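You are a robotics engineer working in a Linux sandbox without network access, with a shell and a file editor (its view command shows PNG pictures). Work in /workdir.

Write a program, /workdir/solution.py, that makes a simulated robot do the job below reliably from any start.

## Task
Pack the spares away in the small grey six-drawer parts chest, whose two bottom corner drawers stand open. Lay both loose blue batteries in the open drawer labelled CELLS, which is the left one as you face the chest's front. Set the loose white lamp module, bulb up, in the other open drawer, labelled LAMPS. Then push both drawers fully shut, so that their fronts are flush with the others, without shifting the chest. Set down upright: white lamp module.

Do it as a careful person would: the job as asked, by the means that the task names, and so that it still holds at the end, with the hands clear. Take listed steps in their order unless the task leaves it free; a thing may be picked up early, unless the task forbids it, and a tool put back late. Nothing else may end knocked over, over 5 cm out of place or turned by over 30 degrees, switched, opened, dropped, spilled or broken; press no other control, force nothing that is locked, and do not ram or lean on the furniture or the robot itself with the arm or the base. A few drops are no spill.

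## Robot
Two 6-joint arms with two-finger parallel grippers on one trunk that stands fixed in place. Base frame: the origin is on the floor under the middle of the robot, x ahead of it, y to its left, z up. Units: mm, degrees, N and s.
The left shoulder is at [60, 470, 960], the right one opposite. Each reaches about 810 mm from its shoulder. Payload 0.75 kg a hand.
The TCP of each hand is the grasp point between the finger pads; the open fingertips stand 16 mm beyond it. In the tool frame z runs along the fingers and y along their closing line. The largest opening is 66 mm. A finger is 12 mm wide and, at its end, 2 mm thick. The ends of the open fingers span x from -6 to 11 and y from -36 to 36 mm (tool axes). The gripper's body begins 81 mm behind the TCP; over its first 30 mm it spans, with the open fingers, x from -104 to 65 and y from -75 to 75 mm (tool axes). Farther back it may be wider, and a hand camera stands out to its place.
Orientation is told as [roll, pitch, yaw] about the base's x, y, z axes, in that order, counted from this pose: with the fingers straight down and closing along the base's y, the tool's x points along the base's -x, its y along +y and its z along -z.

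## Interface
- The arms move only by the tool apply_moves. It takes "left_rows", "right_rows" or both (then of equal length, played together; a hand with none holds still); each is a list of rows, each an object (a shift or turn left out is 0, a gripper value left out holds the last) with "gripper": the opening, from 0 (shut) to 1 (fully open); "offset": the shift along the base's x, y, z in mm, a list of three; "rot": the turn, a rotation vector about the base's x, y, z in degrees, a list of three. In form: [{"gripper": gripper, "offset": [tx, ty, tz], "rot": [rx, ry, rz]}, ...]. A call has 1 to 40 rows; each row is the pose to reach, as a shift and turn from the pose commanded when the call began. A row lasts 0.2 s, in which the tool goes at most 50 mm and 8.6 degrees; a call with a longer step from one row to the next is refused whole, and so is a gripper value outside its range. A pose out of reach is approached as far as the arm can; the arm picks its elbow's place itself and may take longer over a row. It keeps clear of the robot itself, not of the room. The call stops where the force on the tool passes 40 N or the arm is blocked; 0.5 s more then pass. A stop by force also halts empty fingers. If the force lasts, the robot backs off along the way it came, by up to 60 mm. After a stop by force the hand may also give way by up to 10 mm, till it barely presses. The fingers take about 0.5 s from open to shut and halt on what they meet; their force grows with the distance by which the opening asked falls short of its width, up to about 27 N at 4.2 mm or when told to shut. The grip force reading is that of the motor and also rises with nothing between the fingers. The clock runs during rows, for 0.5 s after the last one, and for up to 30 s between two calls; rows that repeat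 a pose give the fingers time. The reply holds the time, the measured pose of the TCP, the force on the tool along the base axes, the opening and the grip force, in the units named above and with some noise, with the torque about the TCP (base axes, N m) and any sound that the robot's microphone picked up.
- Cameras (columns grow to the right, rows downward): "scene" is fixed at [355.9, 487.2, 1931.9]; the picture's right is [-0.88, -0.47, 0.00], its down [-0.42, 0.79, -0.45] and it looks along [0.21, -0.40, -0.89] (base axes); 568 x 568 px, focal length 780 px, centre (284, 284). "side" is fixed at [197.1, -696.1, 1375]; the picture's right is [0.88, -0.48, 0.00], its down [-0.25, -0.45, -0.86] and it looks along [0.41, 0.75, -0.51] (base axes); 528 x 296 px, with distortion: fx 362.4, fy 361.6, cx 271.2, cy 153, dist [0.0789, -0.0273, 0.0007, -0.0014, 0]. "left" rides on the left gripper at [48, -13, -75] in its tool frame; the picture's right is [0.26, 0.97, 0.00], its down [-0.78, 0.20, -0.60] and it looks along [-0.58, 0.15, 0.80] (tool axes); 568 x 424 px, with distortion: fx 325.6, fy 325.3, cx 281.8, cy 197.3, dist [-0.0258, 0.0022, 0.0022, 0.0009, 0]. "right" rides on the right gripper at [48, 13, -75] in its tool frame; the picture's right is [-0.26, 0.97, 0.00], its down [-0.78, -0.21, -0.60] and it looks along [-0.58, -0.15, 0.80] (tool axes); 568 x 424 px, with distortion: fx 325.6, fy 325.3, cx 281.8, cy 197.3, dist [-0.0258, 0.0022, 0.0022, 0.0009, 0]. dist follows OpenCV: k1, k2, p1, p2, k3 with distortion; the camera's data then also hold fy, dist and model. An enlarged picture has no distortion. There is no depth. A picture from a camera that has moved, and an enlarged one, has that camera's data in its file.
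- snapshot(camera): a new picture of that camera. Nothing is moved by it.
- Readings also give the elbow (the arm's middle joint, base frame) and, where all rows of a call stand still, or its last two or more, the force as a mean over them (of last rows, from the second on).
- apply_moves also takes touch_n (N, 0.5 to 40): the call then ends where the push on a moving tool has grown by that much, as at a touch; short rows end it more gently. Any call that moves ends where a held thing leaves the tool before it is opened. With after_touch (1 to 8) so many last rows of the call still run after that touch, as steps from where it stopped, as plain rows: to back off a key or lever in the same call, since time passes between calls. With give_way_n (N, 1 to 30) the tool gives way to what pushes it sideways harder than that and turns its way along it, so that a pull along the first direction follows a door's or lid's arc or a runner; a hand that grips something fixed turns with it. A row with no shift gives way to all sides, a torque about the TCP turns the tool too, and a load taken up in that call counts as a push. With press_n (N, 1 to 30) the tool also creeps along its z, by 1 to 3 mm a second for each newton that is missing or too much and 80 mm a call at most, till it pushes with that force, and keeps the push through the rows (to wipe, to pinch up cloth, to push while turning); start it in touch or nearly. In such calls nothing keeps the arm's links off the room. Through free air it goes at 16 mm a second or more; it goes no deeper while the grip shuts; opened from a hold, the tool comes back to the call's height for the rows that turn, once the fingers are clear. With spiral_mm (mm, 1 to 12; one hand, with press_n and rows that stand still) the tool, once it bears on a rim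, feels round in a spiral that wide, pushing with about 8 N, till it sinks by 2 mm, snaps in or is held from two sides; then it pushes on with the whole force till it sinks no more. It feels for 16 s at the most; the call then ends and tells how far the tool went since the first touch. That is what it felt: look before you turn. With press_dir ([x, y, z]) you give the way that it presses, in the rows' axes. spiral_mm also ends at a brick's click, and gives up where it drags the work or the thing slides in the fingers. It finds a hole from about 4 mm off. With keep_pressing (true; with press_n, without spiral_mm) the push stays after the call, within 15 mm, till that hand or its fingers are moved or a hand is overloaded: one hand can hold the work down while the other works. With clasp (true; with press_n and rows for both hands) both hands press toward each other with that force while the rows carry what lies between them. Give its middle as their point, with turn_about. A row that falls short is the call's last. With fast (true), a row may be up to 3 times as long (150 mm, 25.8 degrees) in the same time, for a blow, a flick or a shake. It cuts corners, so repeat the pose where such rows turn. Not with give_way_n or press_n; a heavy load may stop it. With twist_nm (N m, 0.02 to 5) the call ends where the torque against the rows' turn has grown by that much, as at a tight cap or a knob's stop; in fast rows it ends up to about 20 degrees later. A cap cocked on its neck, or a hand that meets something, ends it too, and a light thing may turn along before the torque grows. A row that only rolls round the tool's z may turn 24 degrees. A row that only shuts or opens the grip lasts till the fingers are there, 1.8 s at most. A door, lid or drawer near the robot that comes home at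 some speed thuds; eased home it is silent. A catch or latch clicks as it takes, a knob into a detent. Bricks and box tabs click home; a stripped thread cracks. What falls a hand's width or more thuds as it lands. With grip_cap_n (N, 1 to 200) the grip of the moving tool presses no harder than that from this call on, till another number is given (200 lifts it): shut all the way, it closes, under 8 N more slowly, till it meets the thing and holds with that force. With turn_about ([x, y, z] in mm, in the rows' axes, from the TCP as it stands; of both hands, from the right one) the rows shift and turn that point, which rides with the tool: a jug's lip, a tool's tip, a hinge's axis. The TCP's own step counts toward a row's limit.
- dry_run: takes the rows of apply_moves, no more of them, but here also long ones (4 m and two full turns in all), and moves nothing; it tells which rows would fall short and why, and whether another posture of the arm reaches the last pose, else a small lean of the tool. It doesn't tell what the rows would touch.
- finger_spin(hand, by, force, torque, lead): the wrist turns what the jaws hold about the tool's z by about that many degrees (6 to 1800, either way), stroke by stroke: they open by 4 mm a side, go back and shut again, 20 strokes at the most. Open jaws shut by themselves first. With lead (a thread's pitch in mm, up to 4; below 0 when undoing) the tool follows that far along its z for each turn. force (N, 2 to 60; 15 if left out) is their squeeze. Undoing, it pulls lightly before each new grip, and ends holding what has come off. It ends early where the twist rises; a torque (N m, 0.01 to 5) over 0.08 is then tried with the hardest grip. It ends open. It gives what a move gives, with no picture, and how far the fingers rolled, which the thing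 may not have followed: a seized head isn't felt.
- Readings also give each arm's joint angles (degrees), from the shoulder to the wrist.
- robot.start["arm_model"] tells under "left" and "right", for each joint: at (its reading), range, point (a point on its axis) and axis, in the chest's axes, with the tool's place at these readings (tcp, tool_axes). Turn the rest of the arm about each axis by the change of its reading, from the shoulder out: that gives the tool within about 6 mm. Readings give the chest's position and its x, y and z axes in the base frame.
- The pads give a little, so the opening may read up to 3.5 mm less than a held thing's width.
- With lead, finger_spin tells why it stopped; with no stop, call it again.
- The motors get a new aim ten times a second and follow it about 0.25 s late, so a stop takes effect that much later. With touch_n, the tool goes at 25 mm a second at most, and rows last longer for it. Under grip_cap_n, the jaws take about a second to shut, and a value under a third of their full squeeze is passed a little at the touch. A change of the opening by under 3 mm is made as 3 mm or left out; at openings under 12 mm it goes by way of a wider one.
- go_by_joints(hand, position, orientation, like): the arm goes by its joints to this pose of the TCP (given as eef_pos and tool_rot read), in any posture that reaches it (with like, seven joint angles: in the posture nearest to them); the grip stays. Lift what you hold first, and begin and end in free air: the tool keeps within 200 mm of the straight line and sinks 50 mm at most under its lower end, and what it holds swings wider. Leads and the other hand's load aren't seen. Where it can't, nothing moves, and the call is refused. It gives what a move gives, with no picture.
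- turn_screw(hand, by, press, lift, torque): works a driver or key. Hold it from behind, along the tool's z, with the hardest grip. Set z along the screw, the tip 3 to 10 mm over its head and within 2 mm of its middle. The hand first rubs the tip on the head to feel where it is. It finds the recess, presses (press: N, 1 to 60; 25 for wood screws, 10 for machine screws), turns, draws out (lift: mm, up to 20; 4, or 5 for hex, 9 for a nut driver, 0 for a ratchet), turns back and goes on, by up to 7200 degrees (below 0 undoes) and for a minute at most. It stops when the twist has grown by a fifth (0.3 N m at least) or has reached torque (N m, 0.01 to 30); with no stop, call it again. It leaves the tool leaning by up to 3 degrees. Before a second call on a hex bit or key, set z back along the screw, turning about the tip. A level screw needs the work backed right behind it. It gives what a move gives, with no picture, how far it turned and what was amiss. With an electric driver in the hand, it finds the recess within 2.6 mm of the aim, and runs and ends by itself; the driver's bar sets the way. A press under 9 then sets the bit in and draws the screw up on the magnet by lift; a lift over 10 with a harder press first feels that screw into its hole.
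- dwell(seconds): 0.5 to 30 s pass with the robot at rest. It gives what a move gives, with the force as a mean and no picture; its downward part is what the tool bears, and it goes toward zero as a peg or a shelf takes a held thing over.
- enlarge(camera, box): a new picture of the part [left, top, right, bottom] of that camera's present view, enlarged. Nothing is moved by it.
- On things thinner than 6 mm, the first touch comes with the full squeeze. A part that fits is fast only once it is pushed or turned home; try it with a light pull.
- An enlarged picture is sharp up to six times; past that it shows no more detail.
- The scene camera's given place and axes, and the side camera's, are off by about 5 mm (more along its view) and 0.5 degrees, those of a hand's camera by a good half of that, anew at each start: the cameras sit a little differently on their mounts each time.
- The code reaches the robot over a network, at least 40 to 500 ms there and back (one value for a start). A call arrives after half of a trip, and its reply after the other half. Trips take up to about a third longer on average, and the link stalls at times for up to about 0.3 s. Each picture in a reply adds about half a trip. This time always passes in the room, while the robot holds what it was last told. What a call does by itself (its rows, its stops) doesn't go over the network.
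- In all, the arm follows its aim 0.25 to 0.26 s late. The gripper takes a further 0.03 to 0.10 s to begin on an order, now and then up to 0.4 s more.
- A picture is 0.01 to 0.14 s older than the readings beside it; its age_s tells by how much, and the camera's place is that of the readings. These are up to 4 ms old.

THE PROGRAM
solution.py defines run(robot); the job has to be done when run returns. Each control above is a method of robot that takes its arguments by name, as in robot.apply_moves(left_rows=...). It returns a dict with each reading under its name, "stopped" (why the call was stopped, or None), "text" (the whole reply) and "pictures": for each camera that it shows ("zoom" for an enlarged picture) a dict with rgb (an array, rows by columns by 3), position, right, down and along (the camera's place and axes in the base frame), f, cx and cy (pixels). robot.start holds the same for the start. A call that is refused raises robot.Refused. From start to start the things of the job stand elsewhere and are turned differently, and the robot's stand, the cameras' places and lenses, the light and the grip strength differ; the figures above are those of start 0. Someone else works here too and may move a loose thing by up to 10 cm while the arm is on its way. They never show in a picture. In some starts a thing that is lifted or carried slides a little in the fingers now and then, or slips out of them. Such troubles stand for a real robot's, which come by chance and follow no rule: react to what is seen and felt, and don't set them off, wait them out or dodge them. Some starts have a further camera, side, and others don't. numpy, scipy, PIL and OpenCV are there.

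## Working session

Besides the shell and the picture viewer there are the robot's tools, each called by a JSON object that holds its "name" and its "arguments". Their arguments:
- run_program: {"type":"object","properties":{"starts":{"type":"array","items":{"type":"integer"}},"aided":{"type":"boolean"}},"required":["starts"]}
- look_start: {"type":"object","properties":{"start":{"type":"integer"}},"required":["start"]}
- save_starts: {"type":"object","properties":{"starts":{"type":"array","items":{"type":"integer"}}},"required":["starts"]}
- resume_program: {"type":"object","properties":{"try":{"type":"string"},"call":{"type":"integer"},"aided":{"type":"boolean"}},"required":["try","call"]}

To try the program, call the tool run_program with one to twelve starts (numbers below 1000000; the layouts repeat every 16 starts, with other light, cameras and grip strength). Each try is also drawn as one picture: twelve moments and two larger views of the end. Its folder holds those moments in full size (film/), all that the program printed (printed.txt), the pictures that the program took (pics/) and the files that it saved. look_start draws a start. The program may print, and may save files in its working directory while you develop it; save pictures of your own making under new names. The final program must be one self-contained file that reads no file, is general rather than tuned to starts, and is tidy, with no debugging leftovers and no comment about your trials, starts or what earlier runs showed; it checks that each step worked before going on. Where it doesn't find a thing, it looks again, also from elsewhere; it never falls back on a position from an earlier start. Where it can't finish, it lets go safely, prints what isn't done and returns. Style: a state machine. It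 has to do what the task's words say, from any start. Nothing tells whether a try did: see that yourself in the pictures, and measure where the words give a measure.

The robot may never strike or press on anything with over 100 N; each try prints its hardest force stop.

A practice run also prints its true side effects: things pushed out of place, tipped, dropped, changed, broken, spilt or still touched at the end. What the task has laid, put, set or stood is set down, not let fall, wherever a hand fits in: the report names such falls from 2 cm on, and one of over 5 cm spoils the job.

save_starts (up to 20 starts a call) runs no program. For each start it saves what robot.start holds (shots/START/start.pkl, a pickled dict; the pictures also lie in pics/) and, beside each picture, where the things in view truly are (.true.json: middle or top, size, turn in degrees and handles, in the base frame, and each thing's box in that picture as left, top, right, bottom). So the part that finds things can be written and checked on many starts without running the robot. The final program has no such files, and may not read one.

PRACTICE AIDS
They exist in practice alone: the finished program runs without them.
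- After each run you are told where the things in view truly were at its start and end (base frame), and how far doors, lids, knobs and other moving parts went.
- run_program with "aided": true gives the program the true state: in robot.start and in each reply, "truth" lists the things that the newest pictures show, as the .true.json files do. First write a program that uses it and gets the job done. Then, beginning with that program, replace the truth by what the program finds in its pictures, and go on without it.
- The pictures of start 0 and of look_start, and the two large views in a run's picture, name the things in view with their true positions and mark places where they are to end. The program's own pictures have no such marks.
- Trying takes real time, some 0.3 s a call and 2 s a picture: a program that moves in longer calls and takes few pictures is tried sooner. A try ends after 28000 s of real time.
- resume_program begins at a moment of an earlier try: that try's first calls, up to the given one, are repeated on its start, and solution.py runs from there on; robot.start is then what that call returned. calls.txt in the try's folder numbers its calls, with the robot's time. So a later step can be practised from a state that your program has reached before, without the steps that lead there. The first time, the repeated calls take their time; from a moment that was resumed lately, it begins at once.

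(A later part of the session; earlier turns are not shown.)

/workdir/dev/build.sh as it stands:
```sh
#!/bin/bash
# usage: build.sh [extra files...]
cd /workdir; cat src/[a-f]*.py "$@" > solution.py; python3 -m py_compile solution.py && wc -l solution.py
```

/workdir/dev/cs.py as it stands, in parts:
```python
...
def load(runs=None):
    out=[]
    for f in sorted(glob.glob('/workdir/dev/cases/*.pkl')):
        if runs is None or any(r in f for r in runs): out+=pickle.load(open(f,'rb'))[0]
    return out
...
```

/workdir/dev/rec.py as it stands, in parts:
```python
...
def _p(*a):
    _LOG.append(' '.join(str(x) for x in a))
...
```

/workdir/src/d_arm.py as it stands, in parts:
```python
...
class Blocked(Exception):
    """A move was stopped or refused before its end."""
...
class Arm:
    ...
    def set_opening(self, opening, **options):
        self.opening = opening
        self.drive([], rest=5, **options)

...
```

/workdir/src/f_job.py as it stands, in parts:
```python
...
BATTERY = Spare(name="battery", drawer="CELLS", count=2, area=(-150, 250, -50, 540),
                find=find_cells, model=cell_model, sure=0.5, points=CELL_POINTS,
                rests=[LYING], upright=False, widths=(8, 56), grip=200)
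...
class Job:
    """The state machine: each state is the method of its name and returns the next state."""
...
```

```bash
cd /workdir; python3 - <<'E'
import pickle
L=pickle.load(open('runs/015_start25/log.pkl','rb'))
for n,tag,k,o in L[-4:]:
    if 'right_eef_pos' in o: print(n,tag,o['right_eef_pos'],o['right_tool_rot'],o['right_ft_force'],o['right_joint angles'],o['right_elbow'],o.get('stopped'))
print([ (t['name'],t['centre']) for t in L[0][3]['truth']])
E
ls runs/015_start25 runs/015_start25/film; grep -c . runs/015_start19/trace.txt; grep -E '^\[|===' runs/015_start19/trace.txt | tr '\n' ';' | cut -c1-2500
```

```text
apply_moves grip [596.2, -421.2, 905.0] [-5.4, -42.1, 84.6] [-1.0, 1.2, -9.0] [-9.2, 38.0, 0.0, 73.0, 44.9, 71.9, -107.5] [289.0, -507.0, 1159.8] None
apply_moves grip [594.8, -377.8, 885.3] [-1.2, 32.4, 72.8] [-26.2, -10.5, -3.0] [19.2, 64.0, 0.0, 23.0, -28.3, 110.2, -59.9] [339.2, -373.0, 1038.0] None
apply_moves grip [598.0, -376.3, 873.7] [-2.0, 31.9, 72.3] [17.2, 6.5, 0.9] [19.2, 64.7, 0.0, 23.7, -27.9, 108.3, -58.7] [340.1, -372.2, 1034.0] stopped in row 6 (right hand): the force on the tool passed its limit at 40 N (the readings are from after the stop); the commanded pose is now the measured one
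runs/015_start25:
calls.txt
film
film.png
log.pkl
pics
printed.txt
solution.py
trace.txt

runs/015_start25/film:
00_0s.png
01_16s.png
02_42s.png
03_61s.png
04_81s.png
05_91s.png
06_132s.png
07_159s.png
08_192s.png
09_231s.png
10_279s.png
11_320s.png
191
[0 0s] PARK start;[4 7s] FIND_CHEST start;[5 7s] CHOOSE ;[5 7s] CALIBRATE lamp module;[15 32s] CHOOSE ;[15 32s] FIND lamp module;=== TIP -80;[25 53s] GRIP lamp module;[37 81s] FIND lamp module;[39 81s] AIM lamp module;[42 99s] STAND_UP lamp module;[46 113s] AIM lamp module;=== TIP 125;[51 127s] GRIP lamp module;[63 155s] FIND lamp module;[72 178s] AIM lamp module;[74 189s] STAND_UP lamp module;[78 202s] AIM lamp module;=== TIP -50;[83 220s] GRIP lamp module;[97 250s] FIND lamp module;[105 268s] AIM lamp module;[107 278s] STAND_UP lamp module;[111 291s] AIM lamp module;=== GO ON;[113 298s] GRIP lamp module;[120 315s] CARRY lamp module;[122 319s] SET_DOWN lamp module;[128 330s] CHECK_DRAWER lamp module;[131 332s] CHOOSE ;[131 332s] PUSH LAMPS;[139 353s] CHECK_TABLE LAMPS;[143 358s] CHOOSE ;[144 369s] CALIBRATE CELLS;[154 386s] CHOOSE ;[154 386s] PUSH CELLS;[162 404s] CHOOSE ;[162 404s] FINISH CELLS;Traceback (most recent call last):
  File "<stdin>", line 5, in <module>
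KeyError: 'centre'
```

```bash
cd /workdir; cat src/e_plan.py
```

```text
# ------------------------------------------------------------------ planning

TIP_GAP, LAMP_GRIP_Z, LAMP_OPENING = 1.8, 15.0, 32.0
TABLE_SAFE_X = -85.0  # things are not lifted nearer to the table's edge than this
RELEASE_GAP, RELEASE_OPENING = 2.0, 9.0
COST_LIMIT = 40.0

CELL_POINTS = np.array([(x, CELL_RADIUS * np.cos(angle), CELL_RADIUS * np.sin(angle))
                        for x in (-CELL_HALF_LENGTH, 0, CELL_HALF_LENGTH + 1)
                        for angle in np.radians(range(0, 360, 30))])
LAMP_POINTS = np.concatenate([plate_outline(0), plate_outline(0) * (0.4, 1, 1), plate_outline(PLATE_TOP),
                              box_surface(box((-6, 6), (-6, 6), (BULB_Z, BULB_Z + 6)), 12)])

Plan = namedtuple("Plan", "pose hover opening cost")


def finger_points(side):
    """Points on one shut finger, in the tool frame."""
    corners = finger_corners(side, 0)[::-1]
    lines = np.concatenate([corners, (corners[:, ::2] + corners[:, 1::2]) / 2], 1)
    return np.array([[np.interp(z, line[:, 2], line[:, k]) for k in range(3)]
                     for line in lines.transpose(1, 0, 2) for z in np.linspace(FINGERTIP, -74, 16)])


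def body_points(side):
    """Points on the gripper's rail, camera, bracket and housing, in the tool frame."""
    parts = [(box((-22, 22), (-77, 77), (-78, -102)), 24),
             (box((37, 64), (-2 * side, -28 * side), (-73, -98)), 14),
             (box((-106, -62), (-26, 26), (-92, -115)), 26),
             (box((-40, 35), (-32, 32), (-102, -WRIST_LENGTH)), 50)]
    return np.concatenate([box_surface(*part) for part in parts])


FINGER_POINTS = {side: finger_points(side) for side in (-1, 1)}
BODY_POINTS = {side: body_points(side) for side in (-1, 1)}


def hand_points(arm, opening):
    """Points on a hand in its tool frame, for one opening or for each of several."""
    half = np.asarray(opening, float)[..., None, None] / 2 * Y_AXIS
    return np.concatenate([FINGER_POINTS[1] + half, FINGER_POINTS[-1] - half,
                           BODY_POINTS[arm.side] + 0 * half], -2)


def excess(amount, scale):
    return (np.maximum(amount, 0) / scale) ** 2


def crowding(room):
    """The cost of passing things this closely."""
    return excess(10 - room, 3.5) + excess(3 - room, 0.6)


def strain(arm, positions, axes):
    """The cost of holding the hand like this, near the ends of the arm's reach or joints."""
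    wrist = positions - WRIST_LENGTH * axes[..., 2] - arm.shoulder
    reach = np.linalg.norm(wrist, axis=-1)
    outward = unit(wrist * (1, 1, 0))
    pitch = np.arcsin(wrist[..., 2] / reach) - np.arccos(np.minimum(reach / ARM_LENGTH, 1))
    forearm = outward * np.cos(pitch)[..., None] + Z_AXIS * np.sin(pitch)[..., None]
    bend = np.degrees(np.arccos((forearm * axes[..., 2]).sum(-1)))
    twist = np.degrees(np.arccos(-(unit(axes[..., 0] * (1, 1, 0)) * outward).sum(-1) * 0.9999))
    return (excess(reach - EASY_REACH, 20) + excess(reach - FULL_REACH, 1) + excess(30 - bend, 5)
            + excess(bend - 105, 5) + excess(twist - 100, 8) + (twist / 120) ** 2)


def within_reach(arm, pose):
    """The pose, drawn toward the shoulder as far as the arm needs."""
    wrist = carry(pose, -WRIST_LENGTH * Z_AXIS) - arm.shoulder
    beyond = np.hypot(*wrist[:2]) - np.sqrt(max((FULL_REACH - 10) ** 2 - wrist[2] ** 2, 0))
    return shifted(pose, -max(beyond, 0) * unit(wrist * (1, 1, 0)))


def heading(arm, point):
    """The yaw at which the hand points from the shoulder toward a point."""
    return np.degrees(np.arctan2(*(np.asarray(point)[:2] - arm.shoulder[:2])[::-1]))


def turned(points, axes):
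    """Points of the tool frame along the working frame's axes, for each of the tool axes."""
    return points @ axes.transpose(0, 2, 1)


def tip_corners(opening):
    """The corners of both fingertips in the tool frame, for each of several openings."""
    corners = np.array([(x, y, FINGERTIP) for x in (-TIP_HALF_WIDTH, TIP_HALF_WIDTH) for y in (-2, 2)])
    return corners + np.sign(corners) * Y_AXIS * opening[:, None, None] / 2


def cheapest(arm, offer, bounds, rise, boxes):
    """The best of the poses on offer, with a straight way to it from a hover above it.

    bounds are those of yaw, lean, roll and of offer's further arguments. For many tool
    axes at once, offer gives the position, opening and cost, and the points of the load.
    """
    def assess(values):
        slant, yaw, lean, roll, *further = values.reshape(len(bounds) + 1, -1)
        axes = tool_axes(yaw, lean, roll)
        position, opening, cost, load = offer(axes, yaw, lean, *further)
        back = rise * (axes[..., 2] / axes[:, 2:, 2] * (1, 1, 0) * slant[:, None] + Z_AXIS)
        hand = turned(hand_points(arm, opening), axes) + position[:, None]
        body_height = hand[:, -len(BODY_POINTS[1]):, 2].min(1)
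        room = np.minimum(clearance(hand, boxes), body_height - 2 * CELL_RADIUS)
        both = np.concatenate([hand, np.broadcast_to(load, (len(hand), *load.shape[-2:]))], 1)
        for share in (0.25, 0.5, 0.75, 1):
            room = np.minimum(room, clearance(both + share * back[:, None], boxes))
        outward = np.minimum(TABLE_SAFE_X - position[:, 0], 0) - back[:, 0]
        cost = (cost + crowding(room) + (slant - 1) ** 2 + excess(outward, 15)
                + np.maximum(strain(arm, position, axes), strain(arm, position + back, axes)))
        return cost, Plan(frame(position[0], axes[0]), frame(position[0] + back[0], axes[0]),
                          float(opening[0]), float(cost[0]))
    found = differential_evolution(lambda values: assess(values)[0], [(0, 1.4)] + bounds, seed=0,
                                   strategy="randtobest1bin", popsize=12, maxiter=45, tol=0.01,
                                   polish=False, vectorized=True, updating="deferred")
    return assess(found.x)[1]


def drawer_angles(arm, name):
    """The yaw and lean with which the hand reaches best into a drawer."""
    tips = np.array([-50, DRAWER_Y[name], DRAWER_FLOOR])
    yaw, lean = 0.35 * heading(arm, tips), np.arange(18.0, 36.0)
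    axes = tool_axes(yaw, lean)
    cost = strain(arm, tips - FINGERTIP * axes[..., 2], axes) + excess(lean - 18, 8)
    return yaw, lean[cost.argmin()]


def plan_cell_grasp(arm, cell, boxes, by_ends):
    """Take a battery across its middle, or else by its two ends."""
    axis, centre = cell[:3, 0], cell[:3, 3]
    later_lean = drawer_angles(arm, "CELLS")[1]

    def offer(axes, yaw, lean, along):
        closing = axes[..., 1]
        skew = np.arcsin(np.minimum(np.abs(closing @ axis), 1))
        if by_ends:
            opening = np.full(len(axes), MAX_OPENING)
            cost, down = excess(90 - np.degrees(skew), 5) + along ** 2, -Z_AXIS
        else:
            opening = np.minimum(2 * CELL_RADIUS / np.cos(skew) + 22 * np.tan(skew) + 13, MAX_OPENING)
            cost = excess(np.degrees(skew), 14) + (along / 6) ** 2 + ((lean - later_lean) / 12) ** 2
            down = unit(np.cross(axis, closing))
        lowest = (turned(tip_corners(opening), axes) - FINGERTIP * axes[:, None, :, 2])[..., 2].min(1)
        beyond = (CELL_RADIUS - TIP_GAP + lowest) / -axes[:, 2, 2]
        hold = (beyond * np.abs((axes[..., 2] * down).sum(1))
                + TIP_HALF_WIDTH * np.abs((axes[..., 0] * down).sum(1)))
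        position = centre + along[:, None] * axis + (beyond - FINGERTIP)[:, None] * axes[..., 2]
        unseen = hidden(position + axes @ arm.mount[:3, 3], centre + CELL_RADIUS * Z_AXIS, boxes)
        cost = cost + excess(CELL_RADIUS - TIP_GAP - hold, 1.2) + 4 * unseen
        return position, opening, cost, carry(cell, CELL_POINTS)

    ahead = heading(arm, centre)
    square = ahead + wrap(yaw_of(cell) + 90 * by_ends - ahead, 180)
    return min((cheapest(arm, offer, [(yaw - 45, yaw + 45), (5, 48), (-14, 14), (-9, 9)],
                         CARRY_HEIGHT, boxes)
                for yaw in (square, square - 180, square + 180) if abs(yaw - ahead) < 135),
               key=lambda plan: plan.cost)


def plan_lamp_grasp(arm, lamp, boxes):
    """Take the lamp module by its socket, leaning as the hand will in the drawer."""
    later_yaw, later_lean = drawer_angles(arm, "LAMPS")
    socket = lamp[:3, 3] + LAMP_GRIP_Z * Z_AXIS

    def offer(axes, yaw, lean):
        forward = -unit(axes[..., 0] * (1, 1, 0))
        position = socket - 1.5 * forward - FINGERTIP * axes[..., 2] - TIP_HALF_WIDTH * axes[..., 0]
        crosswise = wrap(yaw_of(lamp) - yaw + later_yaw, 180)
        unseen = hidden(position + axes @ arm.mount[:3, 3], socket, boxes)
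        cost = ((lean - later_lean) / 4) ** 2 + (crosswise / 55) ** 2 + 4 * unseen
        return position, np.full(len(axes), LAMP_OPENING), cost, carry(lamp, LAMP_POINTS)

    ahead = heading(arm, socket)
    return cheapest(arm, offer, [(ahead - 90, ahead + 90), (12, 42), (0, 0)], CARRY_HEIGHT, boxes)


def righting_stroke(lamp):
    """The level shift of the fingertips that rolls a tipped lamp module onto its feet."""
    return -32 * unit(lamp[:3, 2] * (1, 1, 0))


def plan_righting(arm, lamp, boxes):
    """Put the fingertips astride a tipped lamp module's socket, behind its plate's raised edge."""
    stroke = righting_stroke(lamp)
    tips = carry(lamp, (0, PLATE_HALF_WIDTH, PLATE_TOP)) - stroke / 2 - 6 * Z_AXIS

    def offer(axes, yaw, lean):
        opening, position = np.full(len(axes), LAMP_OPENING), tips - FINGERTIP * axes[..., 2]
        at_end = turned(hand_points(arm, opening), axes) + (position + stroke)[:, None]
        skew = wrap(yaw - yaw_of(lamp) + 90, 180)
        cost = (skew / 6) ** 2 + crowding(clearance(at_end, boxes) + 3) + strain(arm, position + stroke, axes) / 2
        return position, opening, cost, np.zeros((0, 3))

    ahead = heading(arm, tips)
    square = ahead + wrap(yaw_of(lamp) + 90 - ahead, 180)
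    return min((cheapest(arm, offer, [(yaw - 25, yaw + 25), (0, 34), (-8, 8)], CARRY_HEIGHT - 10, boxes)
                for yaw in (square, square - 180, square + 180) if abs(yaw - ahead) < 135),
               key=lambda plan: plan.cost)


def plan_release(arm, spare, held, area, level, boxes, neighbours, wish):
    """Set the held spare down within an area; wish prices its x, y and yaw there."""
    outline = carry(held, spare.points)

    def offer(axes, yaw, lean, x, y):
        opening = np.full(len(axes), min(arm.width + RELEASE_OPENING, MAX_OPENING))
        load, middle, attitude = turned(outline, axes), axes @ held[:3, 3], axes @ held[:3, :3]
        lowest = np.minimum(load[..., 2].min(1), turned(tip_corners(opening), axes)[..., 2].min(1))
        position = np.c_[x - middle[:, 0], y - middle[:, 1], level + RELEASE_GAP - lowest]
        load = load + position[:, None]
        fall = (position + middle)[:, 2] - spare.rests[0][2, 3] - level - RELEASE_GAP
        tilt = np.degrees(np.arccos(np.minimum(attitude[:, 2, 2], 1))) * spare.upright
        hand = turned(hand_points(arm, opening), axes) + position[:, None]
        core = turned(carry(held, CORE), axes) + position[:, None]
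        gap = np.minimum(clearance(hand, neighbours), clearance(core, neighbours) - CELL_RADIUS)
        cost = (excess(fall, 3.5) + excess(tilt, 4) + crowding(clearance(load, boxes) + 2)
                + excess(6 - gap, 3.5) + excess(-gap, 2)
                + wish(x, y, np.degrees(np.arctan2(attitude[:, 1, 0], attitude[:, 0, 0]))))
        return position, opening, cost, load

    ahead = heading(arm, (np.mean(area[:2]), np.mean(area[2:])))
    yaws = (-40, 40) if level else (ahead - 100, ahead + 100)
    return cheapest(arm, offer, [yaws, (5, 48), (-18, 18), area[:2], area[2:]], CARRY_HEIGHT - level, boxes)


def plan_push(arm, name, drawers):
    """The fingertips on the front of a drawer that is shut, on both sides of its knob."""
    others = {other: out for other, out in drawers.items() if other != name}
    boxes = chest_boxes(others) + [knob_box(-FRONT_PROUD, DRAWER_Y[name], 0)]

    def offer(axes, yaw, lean):
        opening = np.full(len(axes), 40.0)
        position = np.array([0, DRAWER_Y[name], KNOB_Z + 3]) - FINGERTIP * axes[..., 2]
        position[:, 0] = -FRONT_PROUD - turned(tip_corners(opening), axes)[..., 0].max(1)
        return position, opening, (yaw / 20) ** 2 + ((lean - 42) / 12) ** 2, np.zeros((0, 3))

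    return cheapest(arm, offer, [(-30, 30), (28, 55), (0, 0)], 60, boxes)


def route(arm, end, boxes, load):
    """Poses from the hand's present one to end, as low and direct as the boxes allow."""
    points = np.concatenate([hand_points(arm, max(arm.width, arm.opening)), load])

    def room(poses):
        return clearance(np.array([carry(pose, points) for pose in poses]), boxes).min()

    a, b = coordinates(arm.pose), coordinates(end)
    corner = np.array([min(a[0], b[0]), arm.side * max(arm.side * a[1], arm.side * b[1])])
    ways = [[]]
    for rise, spot, share in product((0, 25, 60, 110),
                                     ((a + b)[:2] / 2, corner, corner + (-40, 40 * arm.side)),
                                     (0.5, 0, 1)):
        z = max(a[2], b[2]) + rise
        ways.append([np.r_[a[:2], z, a[3:]], np.r_[spot, z, (a + share * (b - a))[3:]],
                     np.r_[b[:2], z, b[3:]]])
    wanted, options = min(14, room([arm.pose, end]) - 1), []
    for way in ways:
        corners = [arm.pose] + [within_reach(arm, tool_pose(*via)) for via in way] + [end]
        poses = [within_reach(arm, pose) for pair in zip(corners, corners[1:])
                 for pose in between(*pair, 11, 3.5)][:-1] + [end]
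        options.append((room(poses), poses))
        if options[-1][0] >= wanted:
            break
    gap, poses = max(options, key=lambda option: option[0])
    if gap < min(3, wanted):
        raise Blocked("no clear way")
    return poses
```

```bash
cd /workdir; cat > dev/exp6.py <<'E'

# ==== dev: forced slips and a false stray
_done = Counter()
def _slip(job, why):
    _p('=== SLIP', why); arm = job.arm
    arm.set_opening(arm.width + 14); arm.set_opening(0)
    raise Blocked('the held thing left the tool (forced)')
_sd, _ca, _ct = Job.set_down, Job.carry, Job.check_table
def _set_down(job):
    if job.into_drawer and not _done[job.spare.name]:
        _done[job.spare.name] = 1; _slip(job, 'over drawer')
    return _sd(job)
def _carry(job):
    if job.spare is BATTERY and len(job.stored['CELLS']) == 1 and not _done['mid']:
        _done['mid'] = 1; _slip(job, 'lift')
    return _ca(job)
def _check_table(job):
    s = _ct(job); _p('=== FAKE STRAY'); job.stored[job.spare.drawer] = []
    return s
Job.set_down, Job.carry, Job.check_table = _set_down, _carry, _check_table
E
dev/build.sh dev/rec.py dev/exp6.py
```

```text
1899 solution.py
```

{"name": "run_program", "arguments": {"starts": [1,2,4,9], "aided": true}}

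```text
start 1: the program ran to its end; ended at 411 s after 224 calls; force stops 0; side effects: none; picture: runs/016_start1/film.png
truly, at the start (base frame, mm): battery middle [614.0, 238.0, 807.0], turned 176.0 degrees; inside of the cells drawer top [550.0, 108.0, 808.0], turned -90.0 degrees; battery middle [518.0, 288.0, 807.0], turned 151.0 degrees; lamp module middle [551.0, -214.0, 816.0], turned -178.0 degrees; inside of the lamps drawer top [550.0, -108.0, 808.0], turned -90.0 degrees; cells drawer middle [565.0, 108.0, 821.0], slid to 120.0 (shut 0.0, open 125.0); lamps drawer middle [565.0, -108.0, 821.0], slid to 120.0 (shut 0.0, open 125.0); leds drawer middle [685.0, -108.0, 883.0], slid to 0.0 (shut 0.0, open 125.0); fuses drawer middle [685.0, 0.0, 883.0], slid to 0.0 (shut 0.0, open 125.0); parts chest middle [690.0, 0.0, 864.0], turned -90.0 degrees; resistors drawer middle [685.0, 0.0, 821.0], slid to 0.0 (shut 0.0, open 125.0)
truly, at the end (base frame, mm): battery middle [662.0, 94.0, 815.0], turned 170.0 degrees; inside of the cells drawer top [670.0, 108.0, 808.0], turned -90.0 degrees; battery middle [680.0, 117.0, 815.0], turned -164.0 degrees; lamp module middle [664.0, -101.0, 824.0], turned -129.0 degrees; cells drawer middle [685.0, 108.0, 821.0], slid to -0.0 (shut 0.0, open 125.0); lamps drawer middle [685.0, -108.0, 821.0], slid to 0.0 (shut 0.0, open 125.0)
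truly, parts that move: cells drawer slides from 0 (shut) to 125 (open) mm: 120 at the start, -0 to 120.6 on the way, -0 at the end; lamps drawer slides from 0 (shut) to 125 (open) mm: 120 at the start, -0 to 120 on the way, 0 at the end; leds drawer slides from 0 (shut) to 125 (open) mm: 0 at the start, 0 to 0 on the way, 0 at the end; fuses drawer slides from 0 (shut) to 125 (open) mm: 0 at the start, 0 to 0 on the way, 0 at the end; resistors drawer slides from 0 (shut) to 125 (open) mm: 0 at the start, 0 to 0 on the way, 0 at the end; links drawer slides from 0 (shut) to 125 (open) mm: 0 at the start, 0 to 0 on the way, 0 at the end
SET_DOWN was interrupted: the held thing left the tool (forced)
CARRY was interrupted: the held thing left the tool (forced)
SET_DOWN was interrupted: the held thing left the tool (forced)
The spares are packed and both drawers shut.

start 2: the program ran to its end; ended at 412 s after 221 calls; force stops 0; side effects: none; picture: runs/016_start2/film.png
truly, at the start (base frame, mm): battery middle [565.0, 195.0, 807.0], turned -97.0 degrees; inside of the cells drawer top [550.0, 108.0, 808.0], turned -90.0 degrees; battery middle [573.0, 379.0, 807.0], turned 163.0 degrees; lamp module middle [560.0, -363.0, 816.0], turned -46.0 degrees; inside of the lamps drawer top [550.0, -108.0, 808.0], turned -90.0 degrees; cells drawer middle [565.0, 108.0, 821.0], slid to 120.0 (shut 0.0, open 125.0); lamps drawer middle [565.0, -108.0, 821.0], slid to 120.0 (shut 0.0, open 125.0); leds drawer middle [685.0, -108.0, 883.0], slid to 0.0 (shut 0.0, open 125.0); fuses drawer middle [685.0, 0.0, 883.0], slid to 0.0 (shut 0.0, open 125.0); parts chest middle [690.0, 0.0, 864.0], turned -90.0 degrees; links drawer middle [685.0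, 108.0, 883.0], slid to 0.0 (shut 0.0, open 125.0); resistors drawer middle [685.0, 0.0, 821.0], slid to 0.0 (shut 0.0, open 125.0)
truly, at the end (base frame, mm): battery middle [676.0, 92.0, 815.0], turned -11.0 degrees; inside of the cells drawer top [670.0, 108.0, 808.0], turned -90.0 degrees; battery middle [681.0, 117.0, 815.0], turned -167.0 degrees; lamp module middle [669.0, -99.0, 824.0], turned 38.0 degrees; cells drawer middle [685.0, 108.0, 821.0], slid to -0.0 (shut 0.0, open 125.0); lamps drawer middle [685.0, -108.0, 821.0], slid to 0.0 (shut 0.0, open 125.0)
truly, parts that move: cells drawer slides from 0 (shut) to 125 (open) mm: 120 at the start, -0 to 120 on the way, -0 at the end; lamps drawer slides from 0 (shut) to 125 (open) mm: 120 at the start, -0 to 120.1 on the way, 0 at the end; leds drawer slides from 0 (shut) to 125 (open) mm: 0 at the start, 0 to 0 on the way, 0 at the end; fuses drawer slides from 0 (shut) to 125 (open) mm: 0 at the start, 0 to 0 on the way, 0 at the end; links drawer slides from 0 (shut) to 125 (open) mm: 0 at the start, 0 to 0 on the way, 0 at the end; resistors drawer slides from 0 (shut) to 125 (open) mm: 0 at the start, 0 to 0 on the way, 0 at the end; main switch slides from 0 (shut) to 6 (open) mm: 0 at the start, 0 to 0 on the way, 0 at the end
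SET_DOWN was interrupted: the held thing left the tool (forced)
CARRY was interrupted: the held thing left the tool (forced)
SET_DOWN was interrupted: the held thing left the tool (forced)
The spares are packed and both drawers shut.

start 4: the program ran to its end; ended at 414 s after 225 calls; force stops 0; side effects: none; picture: runs/016_start4/film.png
truly, at the start (base frame, mm): battery middle [653.0, 265.0, 807.0], turned -141.0 degrees; inside of the cells drawer top [550.0, 108.0, 808.0], turned -90.0 degrees; battery middle [581.0, 371.0, 807.0], turned 129.0 degrees; lamp module middle [652.0, -282.0, 816.0], turned 177.0 degrees; inside of the lamps drawer top [550.0, -108.0, 808.0], turned -90.0 degrees; cells drawer middle [565.0, 108.0, 821.0], slid to 120.0 (shut 0.0, open 125.0); lamps drawer middle [565.0, -108.0, 821.0], slid to 120.0 (shut 0.0, open 125.0); links drawer middle [685.0, 108.0, 883.0], slid to 0.0 (shut 0.0, open 125.0); fuses drawer middle [685.0, 0.0, 883.0], slid to 0.0 (shut 0.0, open 125.0)
truly, at the end (base frame, mm): battery middle [656.0, 90.0, 815.0], turned 172.0 degrees; inside of the cells drawer top [670.0, 108.0, 808.0], turned -90.0 degrees; battery middle [692.0, 107.0, 815.0], turned -175.0 degrees; lamp module middle [667.0, -101.0, 824.0], turned -133.0 degrees; cells drawer middle [685.0, 108.0, 821.0], slid to -0.0 (shut 0.0, open 125.0); lamps drawer middle [685.0, -108.0, 821.0], slid to 0.0 (shut 0.0, open 125.0)
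truly, parts that move: cells drawer slides from 0 (shut) to 125 (open) mm: 120 at the start, -0 to 120.4 on the way, -0 at the end; lamps drawer slides from 0 (shut) to 125 (open) mm: 120 at the start, -0 to 120.1 on the way, 0 at the end; links drawer slides from 0 (shut) to 125 (open) mm: 0 at the start, 0 to 0 on the way, 0 at the end; fuses drawer slides from 0 (shut) to 125 (open) mm: 0 at the start, 0 to 0 on the way, 0 at the end; resistors drawer slides from 0 (shut) to 125 (open) mm: 0 at the start, 0 to 0 on the way, 0 at the end; leds drawer slides from 0 (shut) to 125 (open) mm: 0 at the start, 0 to 0 on the way, 0 at the end
SET_DOWN was interrupted: the held thing left the tool (forced)
CARRY was interrupted: the held thing left the tool (forced)
SET_DOWN was interrupted: the held thing left the tool (forced)
The spares are packed and both drawers shut.

start 9: the program ran to its end; ended at 525 s after 231 calls; force stops 0; side effects: none; picture: runs/016_start9/film.png
truly, at the start (base frame, mm): battery middle [618.0, 274.0, 807.0], turned -37.0 degrees; inside of the cells drawer top [600.0, 58.0, 808.0], turned -90.0 degrees; battery middle [552.0, 204.0, 807.0], turned 54.0 degrees; lamp module middle [574.0, -321.0, 816.0], turned -173.0 degrees; inside of the lamps drawer top [600.0, -158.0, 808.0], turned -90.0 degrees; cells drawer middle [615.0, 58.0, 821.0], slid to 120.0 (shut 0.0, open 125.0); lamps drawer middle [615.0, -158.0, 821.0], slid to 120.0 (shut 0.0, open 125.0); leds drawer middle [735.0, -158.0, 883.0], slid to 0.0 (shut 0.0, open 125.0); fuses drawer middle [735.0, -50.0, 883.0], slid to 0.0 (shut 0.0, open 125.0); parts chest middle [740.0, -50.0, 864.0], turned -90.0 degrees; resistors drawer middle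 [735.0, -50.0, 821.0], slid to 0.0 (shut 0.0, open 125.0); links drawer middle [735.0, 58.0, 883.0], slid to 0.0 (shut 0.0, open 125.0)
truly, at the end (base frame, mm): battery middle [735.0, 31.0, 815.0], turned -13.0 degrees; battery middle [698.0, 57.0, 815.0], turned -10.0 degrees; lamp module middle [720.0, -148.0, 824.0], turned -146.0 degrees; cells drawer middle [735.0, 58.0, 821.0], slid to -0.0 (shut 0.0, open 125.0); lamps drawer middle [735.0, -158.0, 821.0], slid to 0.0 (shut 0.0, open 125.0)
truly, parts that move: cells drawer slides from 0 (shut) to 125 (open) mm: 120 at the start, -0 to 120 on the way, -0 at the end; lamps drawer slides from 0 (shut) to 125 (open) mm: 120 at the start, -0 to 120 on the way, 0 at the end; leds drawer slides from 0 (shut) to 125 (open) mm: 0 at the start, 0 to 0 on the way, 0 at the end; fuses drawer slides from 0 (shut) to 125 (open) mm: 0 at the start, 0 to 0 on the way, 0 at the end; resistors drawer slides from 0 (shut) to 125 (open) mm: 0 at the start, 0 to 0 on the way, 0 at the end; links drawer slides from 0 (shut) to 125 (open) mm: 0 at the start, 0 to 0 on the way, 0 at the end
SET_DOWN was interrupted: the held thing left the tool (forced)
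CARRY was interrupted: the held thing left the tool (forced)
SET_DOWN was interrupted: the held thing left the tool (forced)
PULL was interrupted: stopped in row 6 (left hand): the held thing left the tool; the commanded pose is now the measured one
Not done: 2 battery not seen in the CELLS drawer
```

```bash
cd /workdir; grep -v fits runs/016_start1/trace.txt | cut -c1-170 | sed -n '8,175p'
```

```text
   spot scene ['(-87 289 7) est-true (-0.3 1.4 0.0) yaw -0 tilt 0', '(9 239 7) est-true (-0.2 1.0 0.1) yaw -0 tilt 0']
[18 32s] AIM battery
   grasp  c0.0 tip(10 239 4) ang(-5 21 -0) d532 o27 target (9 239 7) 176
   sight True (9.9 238.8 6.8) 176  est-true (0.9 0.8 -0.2) yaw -0 tilt 0
[20 36s] GRIP battery
   sight True (9.8 238.6 7.1) 176  est-true (0.8 0.6 0.1) yaw 0 tilt 0
   miss (-0.8 -0.4 -0.2)
   width 13.0
   back (0.3 -0.4 0.6)
[26 47s] CARRY battery
   held slid 1.1 (0.0 0.1 12.0) (0.93 -0.01 -0.38) w 13.0  est-true (1.2 0.7 0.3) yaw 1 tilt 3
   dest True c0.3 tip(-59 89 15) ang(-10 19 -13) d539 o22
=== SLIP over drawer
   width 27.0
   width 0.0
[30 54s] RECOVER battery
   width 10.0
[33 58s] CHECK_DRAWER battery
   spot left ['(-74 107 15) est-true (0.7 0.0 0.0) yaw 1 tilt 16']
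   grasp  c2.7 tip(-70 106 12) ang(-1 15 -1) d557 o30 target (-74 107 15) 171
[36 60s] AIM battery
   grasp  c2.7 tip(-70 106 12) ang(-1 15 -1) d557 o30 target (-74 107 15) 171
   sight True (-74.2 107.1 14.2) 171  est-true (0.8 0.1 -0.8) yaw 1 tilt 16
[38 63s] GRIP battery
   sight True (-73.5 107.4 13.8) 171  est-true (1.5 0.4 -1.2) yaw 1 tilt 16
   miss (-0.1 -0.2 0.6)
   width 13.0
   back (0.9 0.5 0.6)
[44 74s] CARRY battery
   held slid 1.6 (3.9 -0.0 10.6) (0.96 -0.02 -0.28) w 13.0  est-true (1.4 0.6 -0.5) yaw -0 tilt 13
   dest True c0.3 tip(-59 89 15) ang(-10 20 -13) d537 o22
[46 77s] SET_DOWN battery
   survey False 120.0 [120.4]
   held slid 0.1 (3.9 -0.0 10.6) (0.96 -0.01 -0.28) w 13.0  est-true (0.8 -0.2 1.0) yaw 0 tilt 25
   miss (0.5 0.3 -0.6)
   width 22.0
   back (-0.2 1.2 1.6)
[52 88s] CHECK_DRAWER battery
   spot left ['(-63 94 15) est-true (-0.3 0.1 0.1) yaw 0 tilt 45']
   spot left ['(-64 94 15) est-true (-0.8 -0.3 0.0) yaw -1 tilt 45']
   spot left ['(-64 94 15) est-true (-0.7 0.4 0.1) yaw 0 tilt 45']
[61 97s] CHOOSE 
[61 97s] FIND battery
   spot scene ['(-87 289 7) est-true (-0.3 1.4 0.0) yaw 0 tilt 0']
[63 97s] AIM battery
   grasp  c0.7 tip(-86 289 4) ang(-29 19 -0) d428 o27 target (-87 289 7) 151
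   sight True (-86.1 287.8 5.9) 151  est-true (0.9 -0.2 -1.1) yaw -0 tilt 0
[65 101s] GRIP battery
   sight True (-86.6 287.7 7.2) 151  est-true (0.4 -0.3 0.2) yaw 0 tilt 0
   miss (-0.1 0.1 0.7)
   width 13.0
   back (0.4 -0.4 0.2)
=== SLIP lift
   width 27.0
   width 0.0
[73 116s] RECOVER battery
   width 10.0
[76 120s] CHECK_DRAWER battery
   spot left ['(-63 94 15) est-true (0.1 0.0 0.1) yaw 0 tilt 45']
   spot left ['(-64 94 15) est-true (-0.9 -0.2 0.0) yaw -1 tilt 45']
   spot left ['(-63 94 15) est-true (-0.5 0.3 0.1) yaw 0 tilt 45']
[85 130s] CHOOSE 
[85 130s] FIND battery
   spot scene ['(-94 293 7) est-true (-0.4 1.3 0.0) yaw -0 tilt 3']
[87 130s] AIM battery
   grasp  c0.7 tip(-93 293 4) ang(-29 19 -0) d421 o27 target (-94 293 7) 151
   sight True (-93.4 291.5 5.9) 151  est-true (0.6 -0.5 -1.1) yaw -0 tilt 3
[89 134s] GRIP battery
   sight True (-94.2 291.9 7.5) 151  est-true (-0.2 -0.1 0.5) yaw 0 tilt 3
   miss (-0.3 -0.2 0.0)
   width 13.0
   back (0.4 -0.6 0.1)
[95 144s] CARRY battery
   held slid 0.6 (-0.6 0.2 12.5) (0.94 -0.01 -0.34) w 13.0  est-true (0.7 0.1 0.5) yaw -0 tilt 3
   dest True c3.2 tip(-43 117 17) ang(15 27 -3) d553 o22
[97 148s] SET_DOWN battery
   survey True 120.5 [120.5]
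   held slid 0.5 (-0.3 0.2 12.2) (0.94 -0.01 -0.35) w 13.0  est-true (0.6 1.0 0.5) yaw 0 tilt 9
   miss (-0.2 -0.4 -0.2)
   width 22.0
   back (0.1 0.0 1.5)
[103 158s] CHECK_DRAWER battery
   spot left ['(-45 117 15) est-true (-0.2 0.8 0.1) yaw -1 tilt 4', '(-63 94 15) est-true (-0.1 0.0 0.1) yaw 0 tilt 45']
[106 161s] CHOOSE 
[107 165s] CALIBRATE lamp module
   cam True (45.5 12.7 -71.5)
[117 183s] CHOOSE 
[117 183s] FIND lamp module
   spot scene []
   spot right ['(-54 -213 0) est-true (-0.1 1.0 0.3) yaw -180 tilt 0']
[123 189s] AIM lamp module
   grasp  c0.0 tip(-51 -212 17) ang(18 19 0) d482 o32 target (-54 -213 0) 2
   sight True (-54.2 -214.3 0.5) 2  est-true (-0.1 -0.2 0.8) yaw 180 tilt 0
[125 195s] GRIP lamp module
   sight True (-53.7 -214.7 0.6) 2  est-true (0.3 -0.6 0.9) yaw 180 tilt 0
   miss (0.3 -0.8 -0.3)
   width 11.5
   back (0.6 -0.4 -0.3)
[131 208s] CARRY lamp module
   held slid 1.7 (10.1 -0.2 30.7) (-0.91 -0.29 0.31) w 11.2  est-true (0.5 0.7 0.8) yaw 180 tilt 0
   dest True c0.0 tip(-54 -102 27) ang(38 19 -0) d540 o20
=== SLIP over drawer
   width 25.2
   width 0.0
[135 216s] RECOVER lamp module
   width 8.0
[138 220s] CHECK_DRAWER lamp module
   spot right ['(-75 -119 8) est-true (0.4 0.1 0.3) yaw 180 tilt 0']
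   grasp  c4.3 tip(-71 -119 25) ang(-9 19 0) d541 o32 target (-75 -119 8) 22
[141 223s] AIM lamp module
   grasp  c4.3 tip(-71 -119 25) ang(-9 19 0) d541 o32 target (-75 -119 8) 22
   sight True (-73.3 -118.7 6.4) 22  est-true (1.8 0.0 -1.3) yaw 180 tilt 0
[143 230s] GRIP lamp module
   sight True (-73.8 -118.8 7.7) 22  est-true (1.3 0.1 0.0) yaw 180 tilt 0
   miss (0.1 -1.3 -0.6)
   width 15.0
   back (0.6 -1.0 1.2)
[149 245s] CARRY lamp module
   held slid 4.1 (7.4 -0.1 26.4) (-0.81 0.51 0.28) w 15.0  est-true (0.9 0.6 0.6) yaw 180 tilt 0
   dest True c0.0 tip(-58 -100 22) ang(20 19 0) d541 o24
[151 248s] SET_DOWN lamp module
   survey False 120.1 [120.0]
   held slid 0.3 (7.3 -0.2 26.4) (-0.81 0.51 0.28) w 15.0  est-true (0.3 0.6 0.1) yaw 180 tilt 1
   miss (0.3 -0.1 -0.4)
   width 24.0
   back (-0.6 0.9 0.8)
[157 259s] CHECK_DRAWER lamp module
   spot right ['(-61 -101 8) est-true (-0.0 -0.2 0.3) yaw -179 tilt 0']
[160 260s] CHOOSE 
[160 260s] PUSH LAMPS
   survey True 119.8 [120.0]
   survey True 0.4 [-0.0]
[168 281s] CHECK_TABLE LAMPS
   spot right ['(-140 -237 12) est-true (-214.6 -136.0 -15.5) yaw 39 tilt 0']
=== FAKE STRAY
[172 285s] CHOOSE 
[172 285s] PULL lamp module
   survey True 0.4 [-0.0]
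   width 15.8
   width 39.8
   survey True 117.5 [118.7]
[181 314s] CHECK_DRAWER lamp module
   spot right ['(-60 -101 8) est-true (-0.1 -0.2 0.3) yaw -180 tilt 0']
[184 317s] CHOOSE 
[184 317s] PUSH LAMPS
   survey True 118.5 [118.7]
   survey True 0.4 [-0.0]
[192 339s] CHOOSE 
[193 343s] PUSH CELLS
   survey True 119.8 [120.4]
   survey True 0.5 [-0.0]
[201 361s] CHECK_TABLE CELLS
   spot left []
=== FAKE STRAY
[203 364s] CHOOSE 
[203 364s] PULL battery
   survey True 0.5 [-0.0]
   width 15.8
   width 39.8
   survey True 120.4 [120.6]
[212 386s] CHECK_DRAWER battery
   spot left ['(-45 117 15) est-true (1.1 -0.1 0.1) yaw -1 tilt 5', '(-63 94 15) est-true (1.1 -0.3 0.1) yaw 0 tilt 44']
[215 389s] CHOOSE 
[215 389s] PUSH CELLS
   survey True 119.9 [120.6]
   survey True 0.5 [-0.0]
[223 407s] CHOOSE 
[223 407s] FINISH CELLS
```

```bash
cd /workdir; cut -c1-190 runs/016_start9/trace.txt | awk '/PUSH CELLS/{f=1} f' | head -70
```

```text
[172 395s] PUSH CELLS
   survey True 119.3 [120.0]
   survey True -0.2 [-0.0]
[180 416s] CHECK_TABLE CELLS
      fits []
   spot left []
=== FAKE STRAY
[182 422s] CHOOSE 
[182 422s] PULL battery
   survey True -0.2 [-0.0]
   width 15.8
   EXC Blocked('stopped in row 6 (left hand): the held thing left the tool; the commanded pose is now the measured one')
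[188 440s] RECOVER battery
   width 10.0
[192 449s] CHOOSE 
[192 449s] FIND battery
      fits []
   spot scene []
      fits []
   spot left []
      fits []
   spot left []
      fits []
   spot left []
      fits []
   spot left []
      fits []
   spot left []
      fits []
      fits []
      fits []
      fits []
      fits []
      fits []
      fits []
      fits []
      fits []
      fits []
      fits []
      fits []
[216 475s] CHECK_DRAWER battery
      fits []
   spot left []
      fits []
   spot left []
      fits []
   spot left []
[222 497s] CHOOSE 
[222 497s] PUSH CELLS
   survey False 119.0 [7.5]
   survey True -0.1 [-0.0]
[230 520s] CHOOSE 
[230 520s] FINISH CELLS
```

```bash
cd /workdir; cat dev/v_log.py; grep -A12 'CHECK_TABLE LAMPS' runs/016_start*/trace.txt | grep -E 'fits|spot|CHECK_TABLE' | cut -c1-200; grep -A8 'CHECK_TABLE LAMPS' runs/015_start19/trace.txt | cut -c1-150; sed -n 168,174p runs/016_start1/calls.txt | cut -c1-160
```

```text
import sys,pickle,cv2; from show import big; from tile import tile
ims=[]
for a in sys.argv[2:]:
    r,c=a.split(':'); L=pickle.load(open(f'/workdir/runs/{r}/log.pkl','rb'))
    for k in map(int,c.split(',')):
        while not L[k][3].get('pictures'): k+=1
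        ims.append(big(list(L[k][3]['pictures'].values())[0]['rgb'],1,0.85))
cv2.imwrite('/workdir/dev/v.png',tile(ims,min(4,len(ims)),int(sys.argv[1]))); print('ok')
runs/016_start1/trace.txt:[168 281s] CHECK_TABLE LAMPS
runs/016_start1/trace.txt-      fits [0.22, 0.31, 0.23, 0.3]
runs/016_start1/trace.txt-      fits [0.55, 0.53, 0.59, 0.45]
runs/016_start1/trace.txt-      fits [0.29, 0.38, 0.18, 0.32]
runs/016_start1/trace.txt-      fits [0.39, 0.57, 0.4, 0.29]
runs/016_start1/trace.txt-      fits [0.34, 0.35, 0.13, 0.11]
runs/016_start1/trace.txt-      fits [0.63, 0.34, 0.57, 0.42]
runs/016_start1/trace.txt-   spot right ['(-140 -237 12) est-true (-214.6 -136.0 -15.5) yaw 39 tilt 0']
runs/016_start2/trace.txt:[165 284s] CHECK_TABLE LAMPS
runs/016_start2/trace.txt-      fits [0.23, 0.34, 0.31, 0.22]
runs/016_start2/trace.txt-      fits [0.55, 0.41, 0.46, 0.53]
runs/016_start2/trace.txt-      fits [0.27, 0.29, 0.38, 0.2]
runs/016_start2/trace.txt-      fits [0.5, 0.19, 0.48, 0.34]
runs/016_start2/trace.txt-   spot right []
runs/016_start4/trace.txt:[168 283s] CHECK_TABLE LAMPS
runs/016_start4/trace.txt-      fits [0.22, 0.31, 0.24, 0.25]
runs/016_start4/trace.txt-      fits [0.57, 0.5, 0.48, 0.47]
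runs/016_start4/trace.txt-      fits [0.29, 0.34, 0.37, 0.15]
runs/016_start4/trace.txt-      fits [0.6, 0.51, 0.42, 0.28]
runs/016_start4/trace.txt-      fits [0.22, 0.28, 0.17, 0.27]
runs/016_start4/trace.txt-      fits [0.5, 0.43, 0.31, 0.23]
runs/016_start4/trace.txt-   spot right []
runs/016_start9/trace.txt:[147 323s] CHECK_TABLE LAMPS
runs/016_start9/trace.txt-      fits [0.25, 0.22, 0.26, 0.32]
runs/016_start9/trace.txt-      fits [0.62, 0.52, 0.5, 0.49]
runs/016_start9/trace.txt-      fits [0.26, 0.28, 0.31, 0.17]
runs/016_start9/trace.txt-      fits [0.71, 0.51, 0.32, 0.2]
runs/016_start9/trace.txt-   spot right ['(-135 -232 12) est-true (-216.1 -133.9 -15.5) yaw 56 tilt 0']
[139 353s] CHECK_TABLE LAMPS
      fits [0.22, 0.31, 0.2, 0.19]
      fits [0.49, 0.29, 0.31, 0.44]
      fits [0.17, 0.24, 0.18, 0.17]
      fits [0.28, 0.22, 0.19, 0.3]
      fits [0.25, 0.25, 0.17, 0.23]
      fits [0.55, 0.57, 0.5, 0.17]
   spot right []
[143 358s] CHOOSE 
168 281.3 s snapshot
169 285.1 s apply_moves
170 285.1 s snapshot
171 288.1 s enlarge
172 290.6 s enlarge
173 296.4 s apply_moves
174 296.5 s snapshot
```

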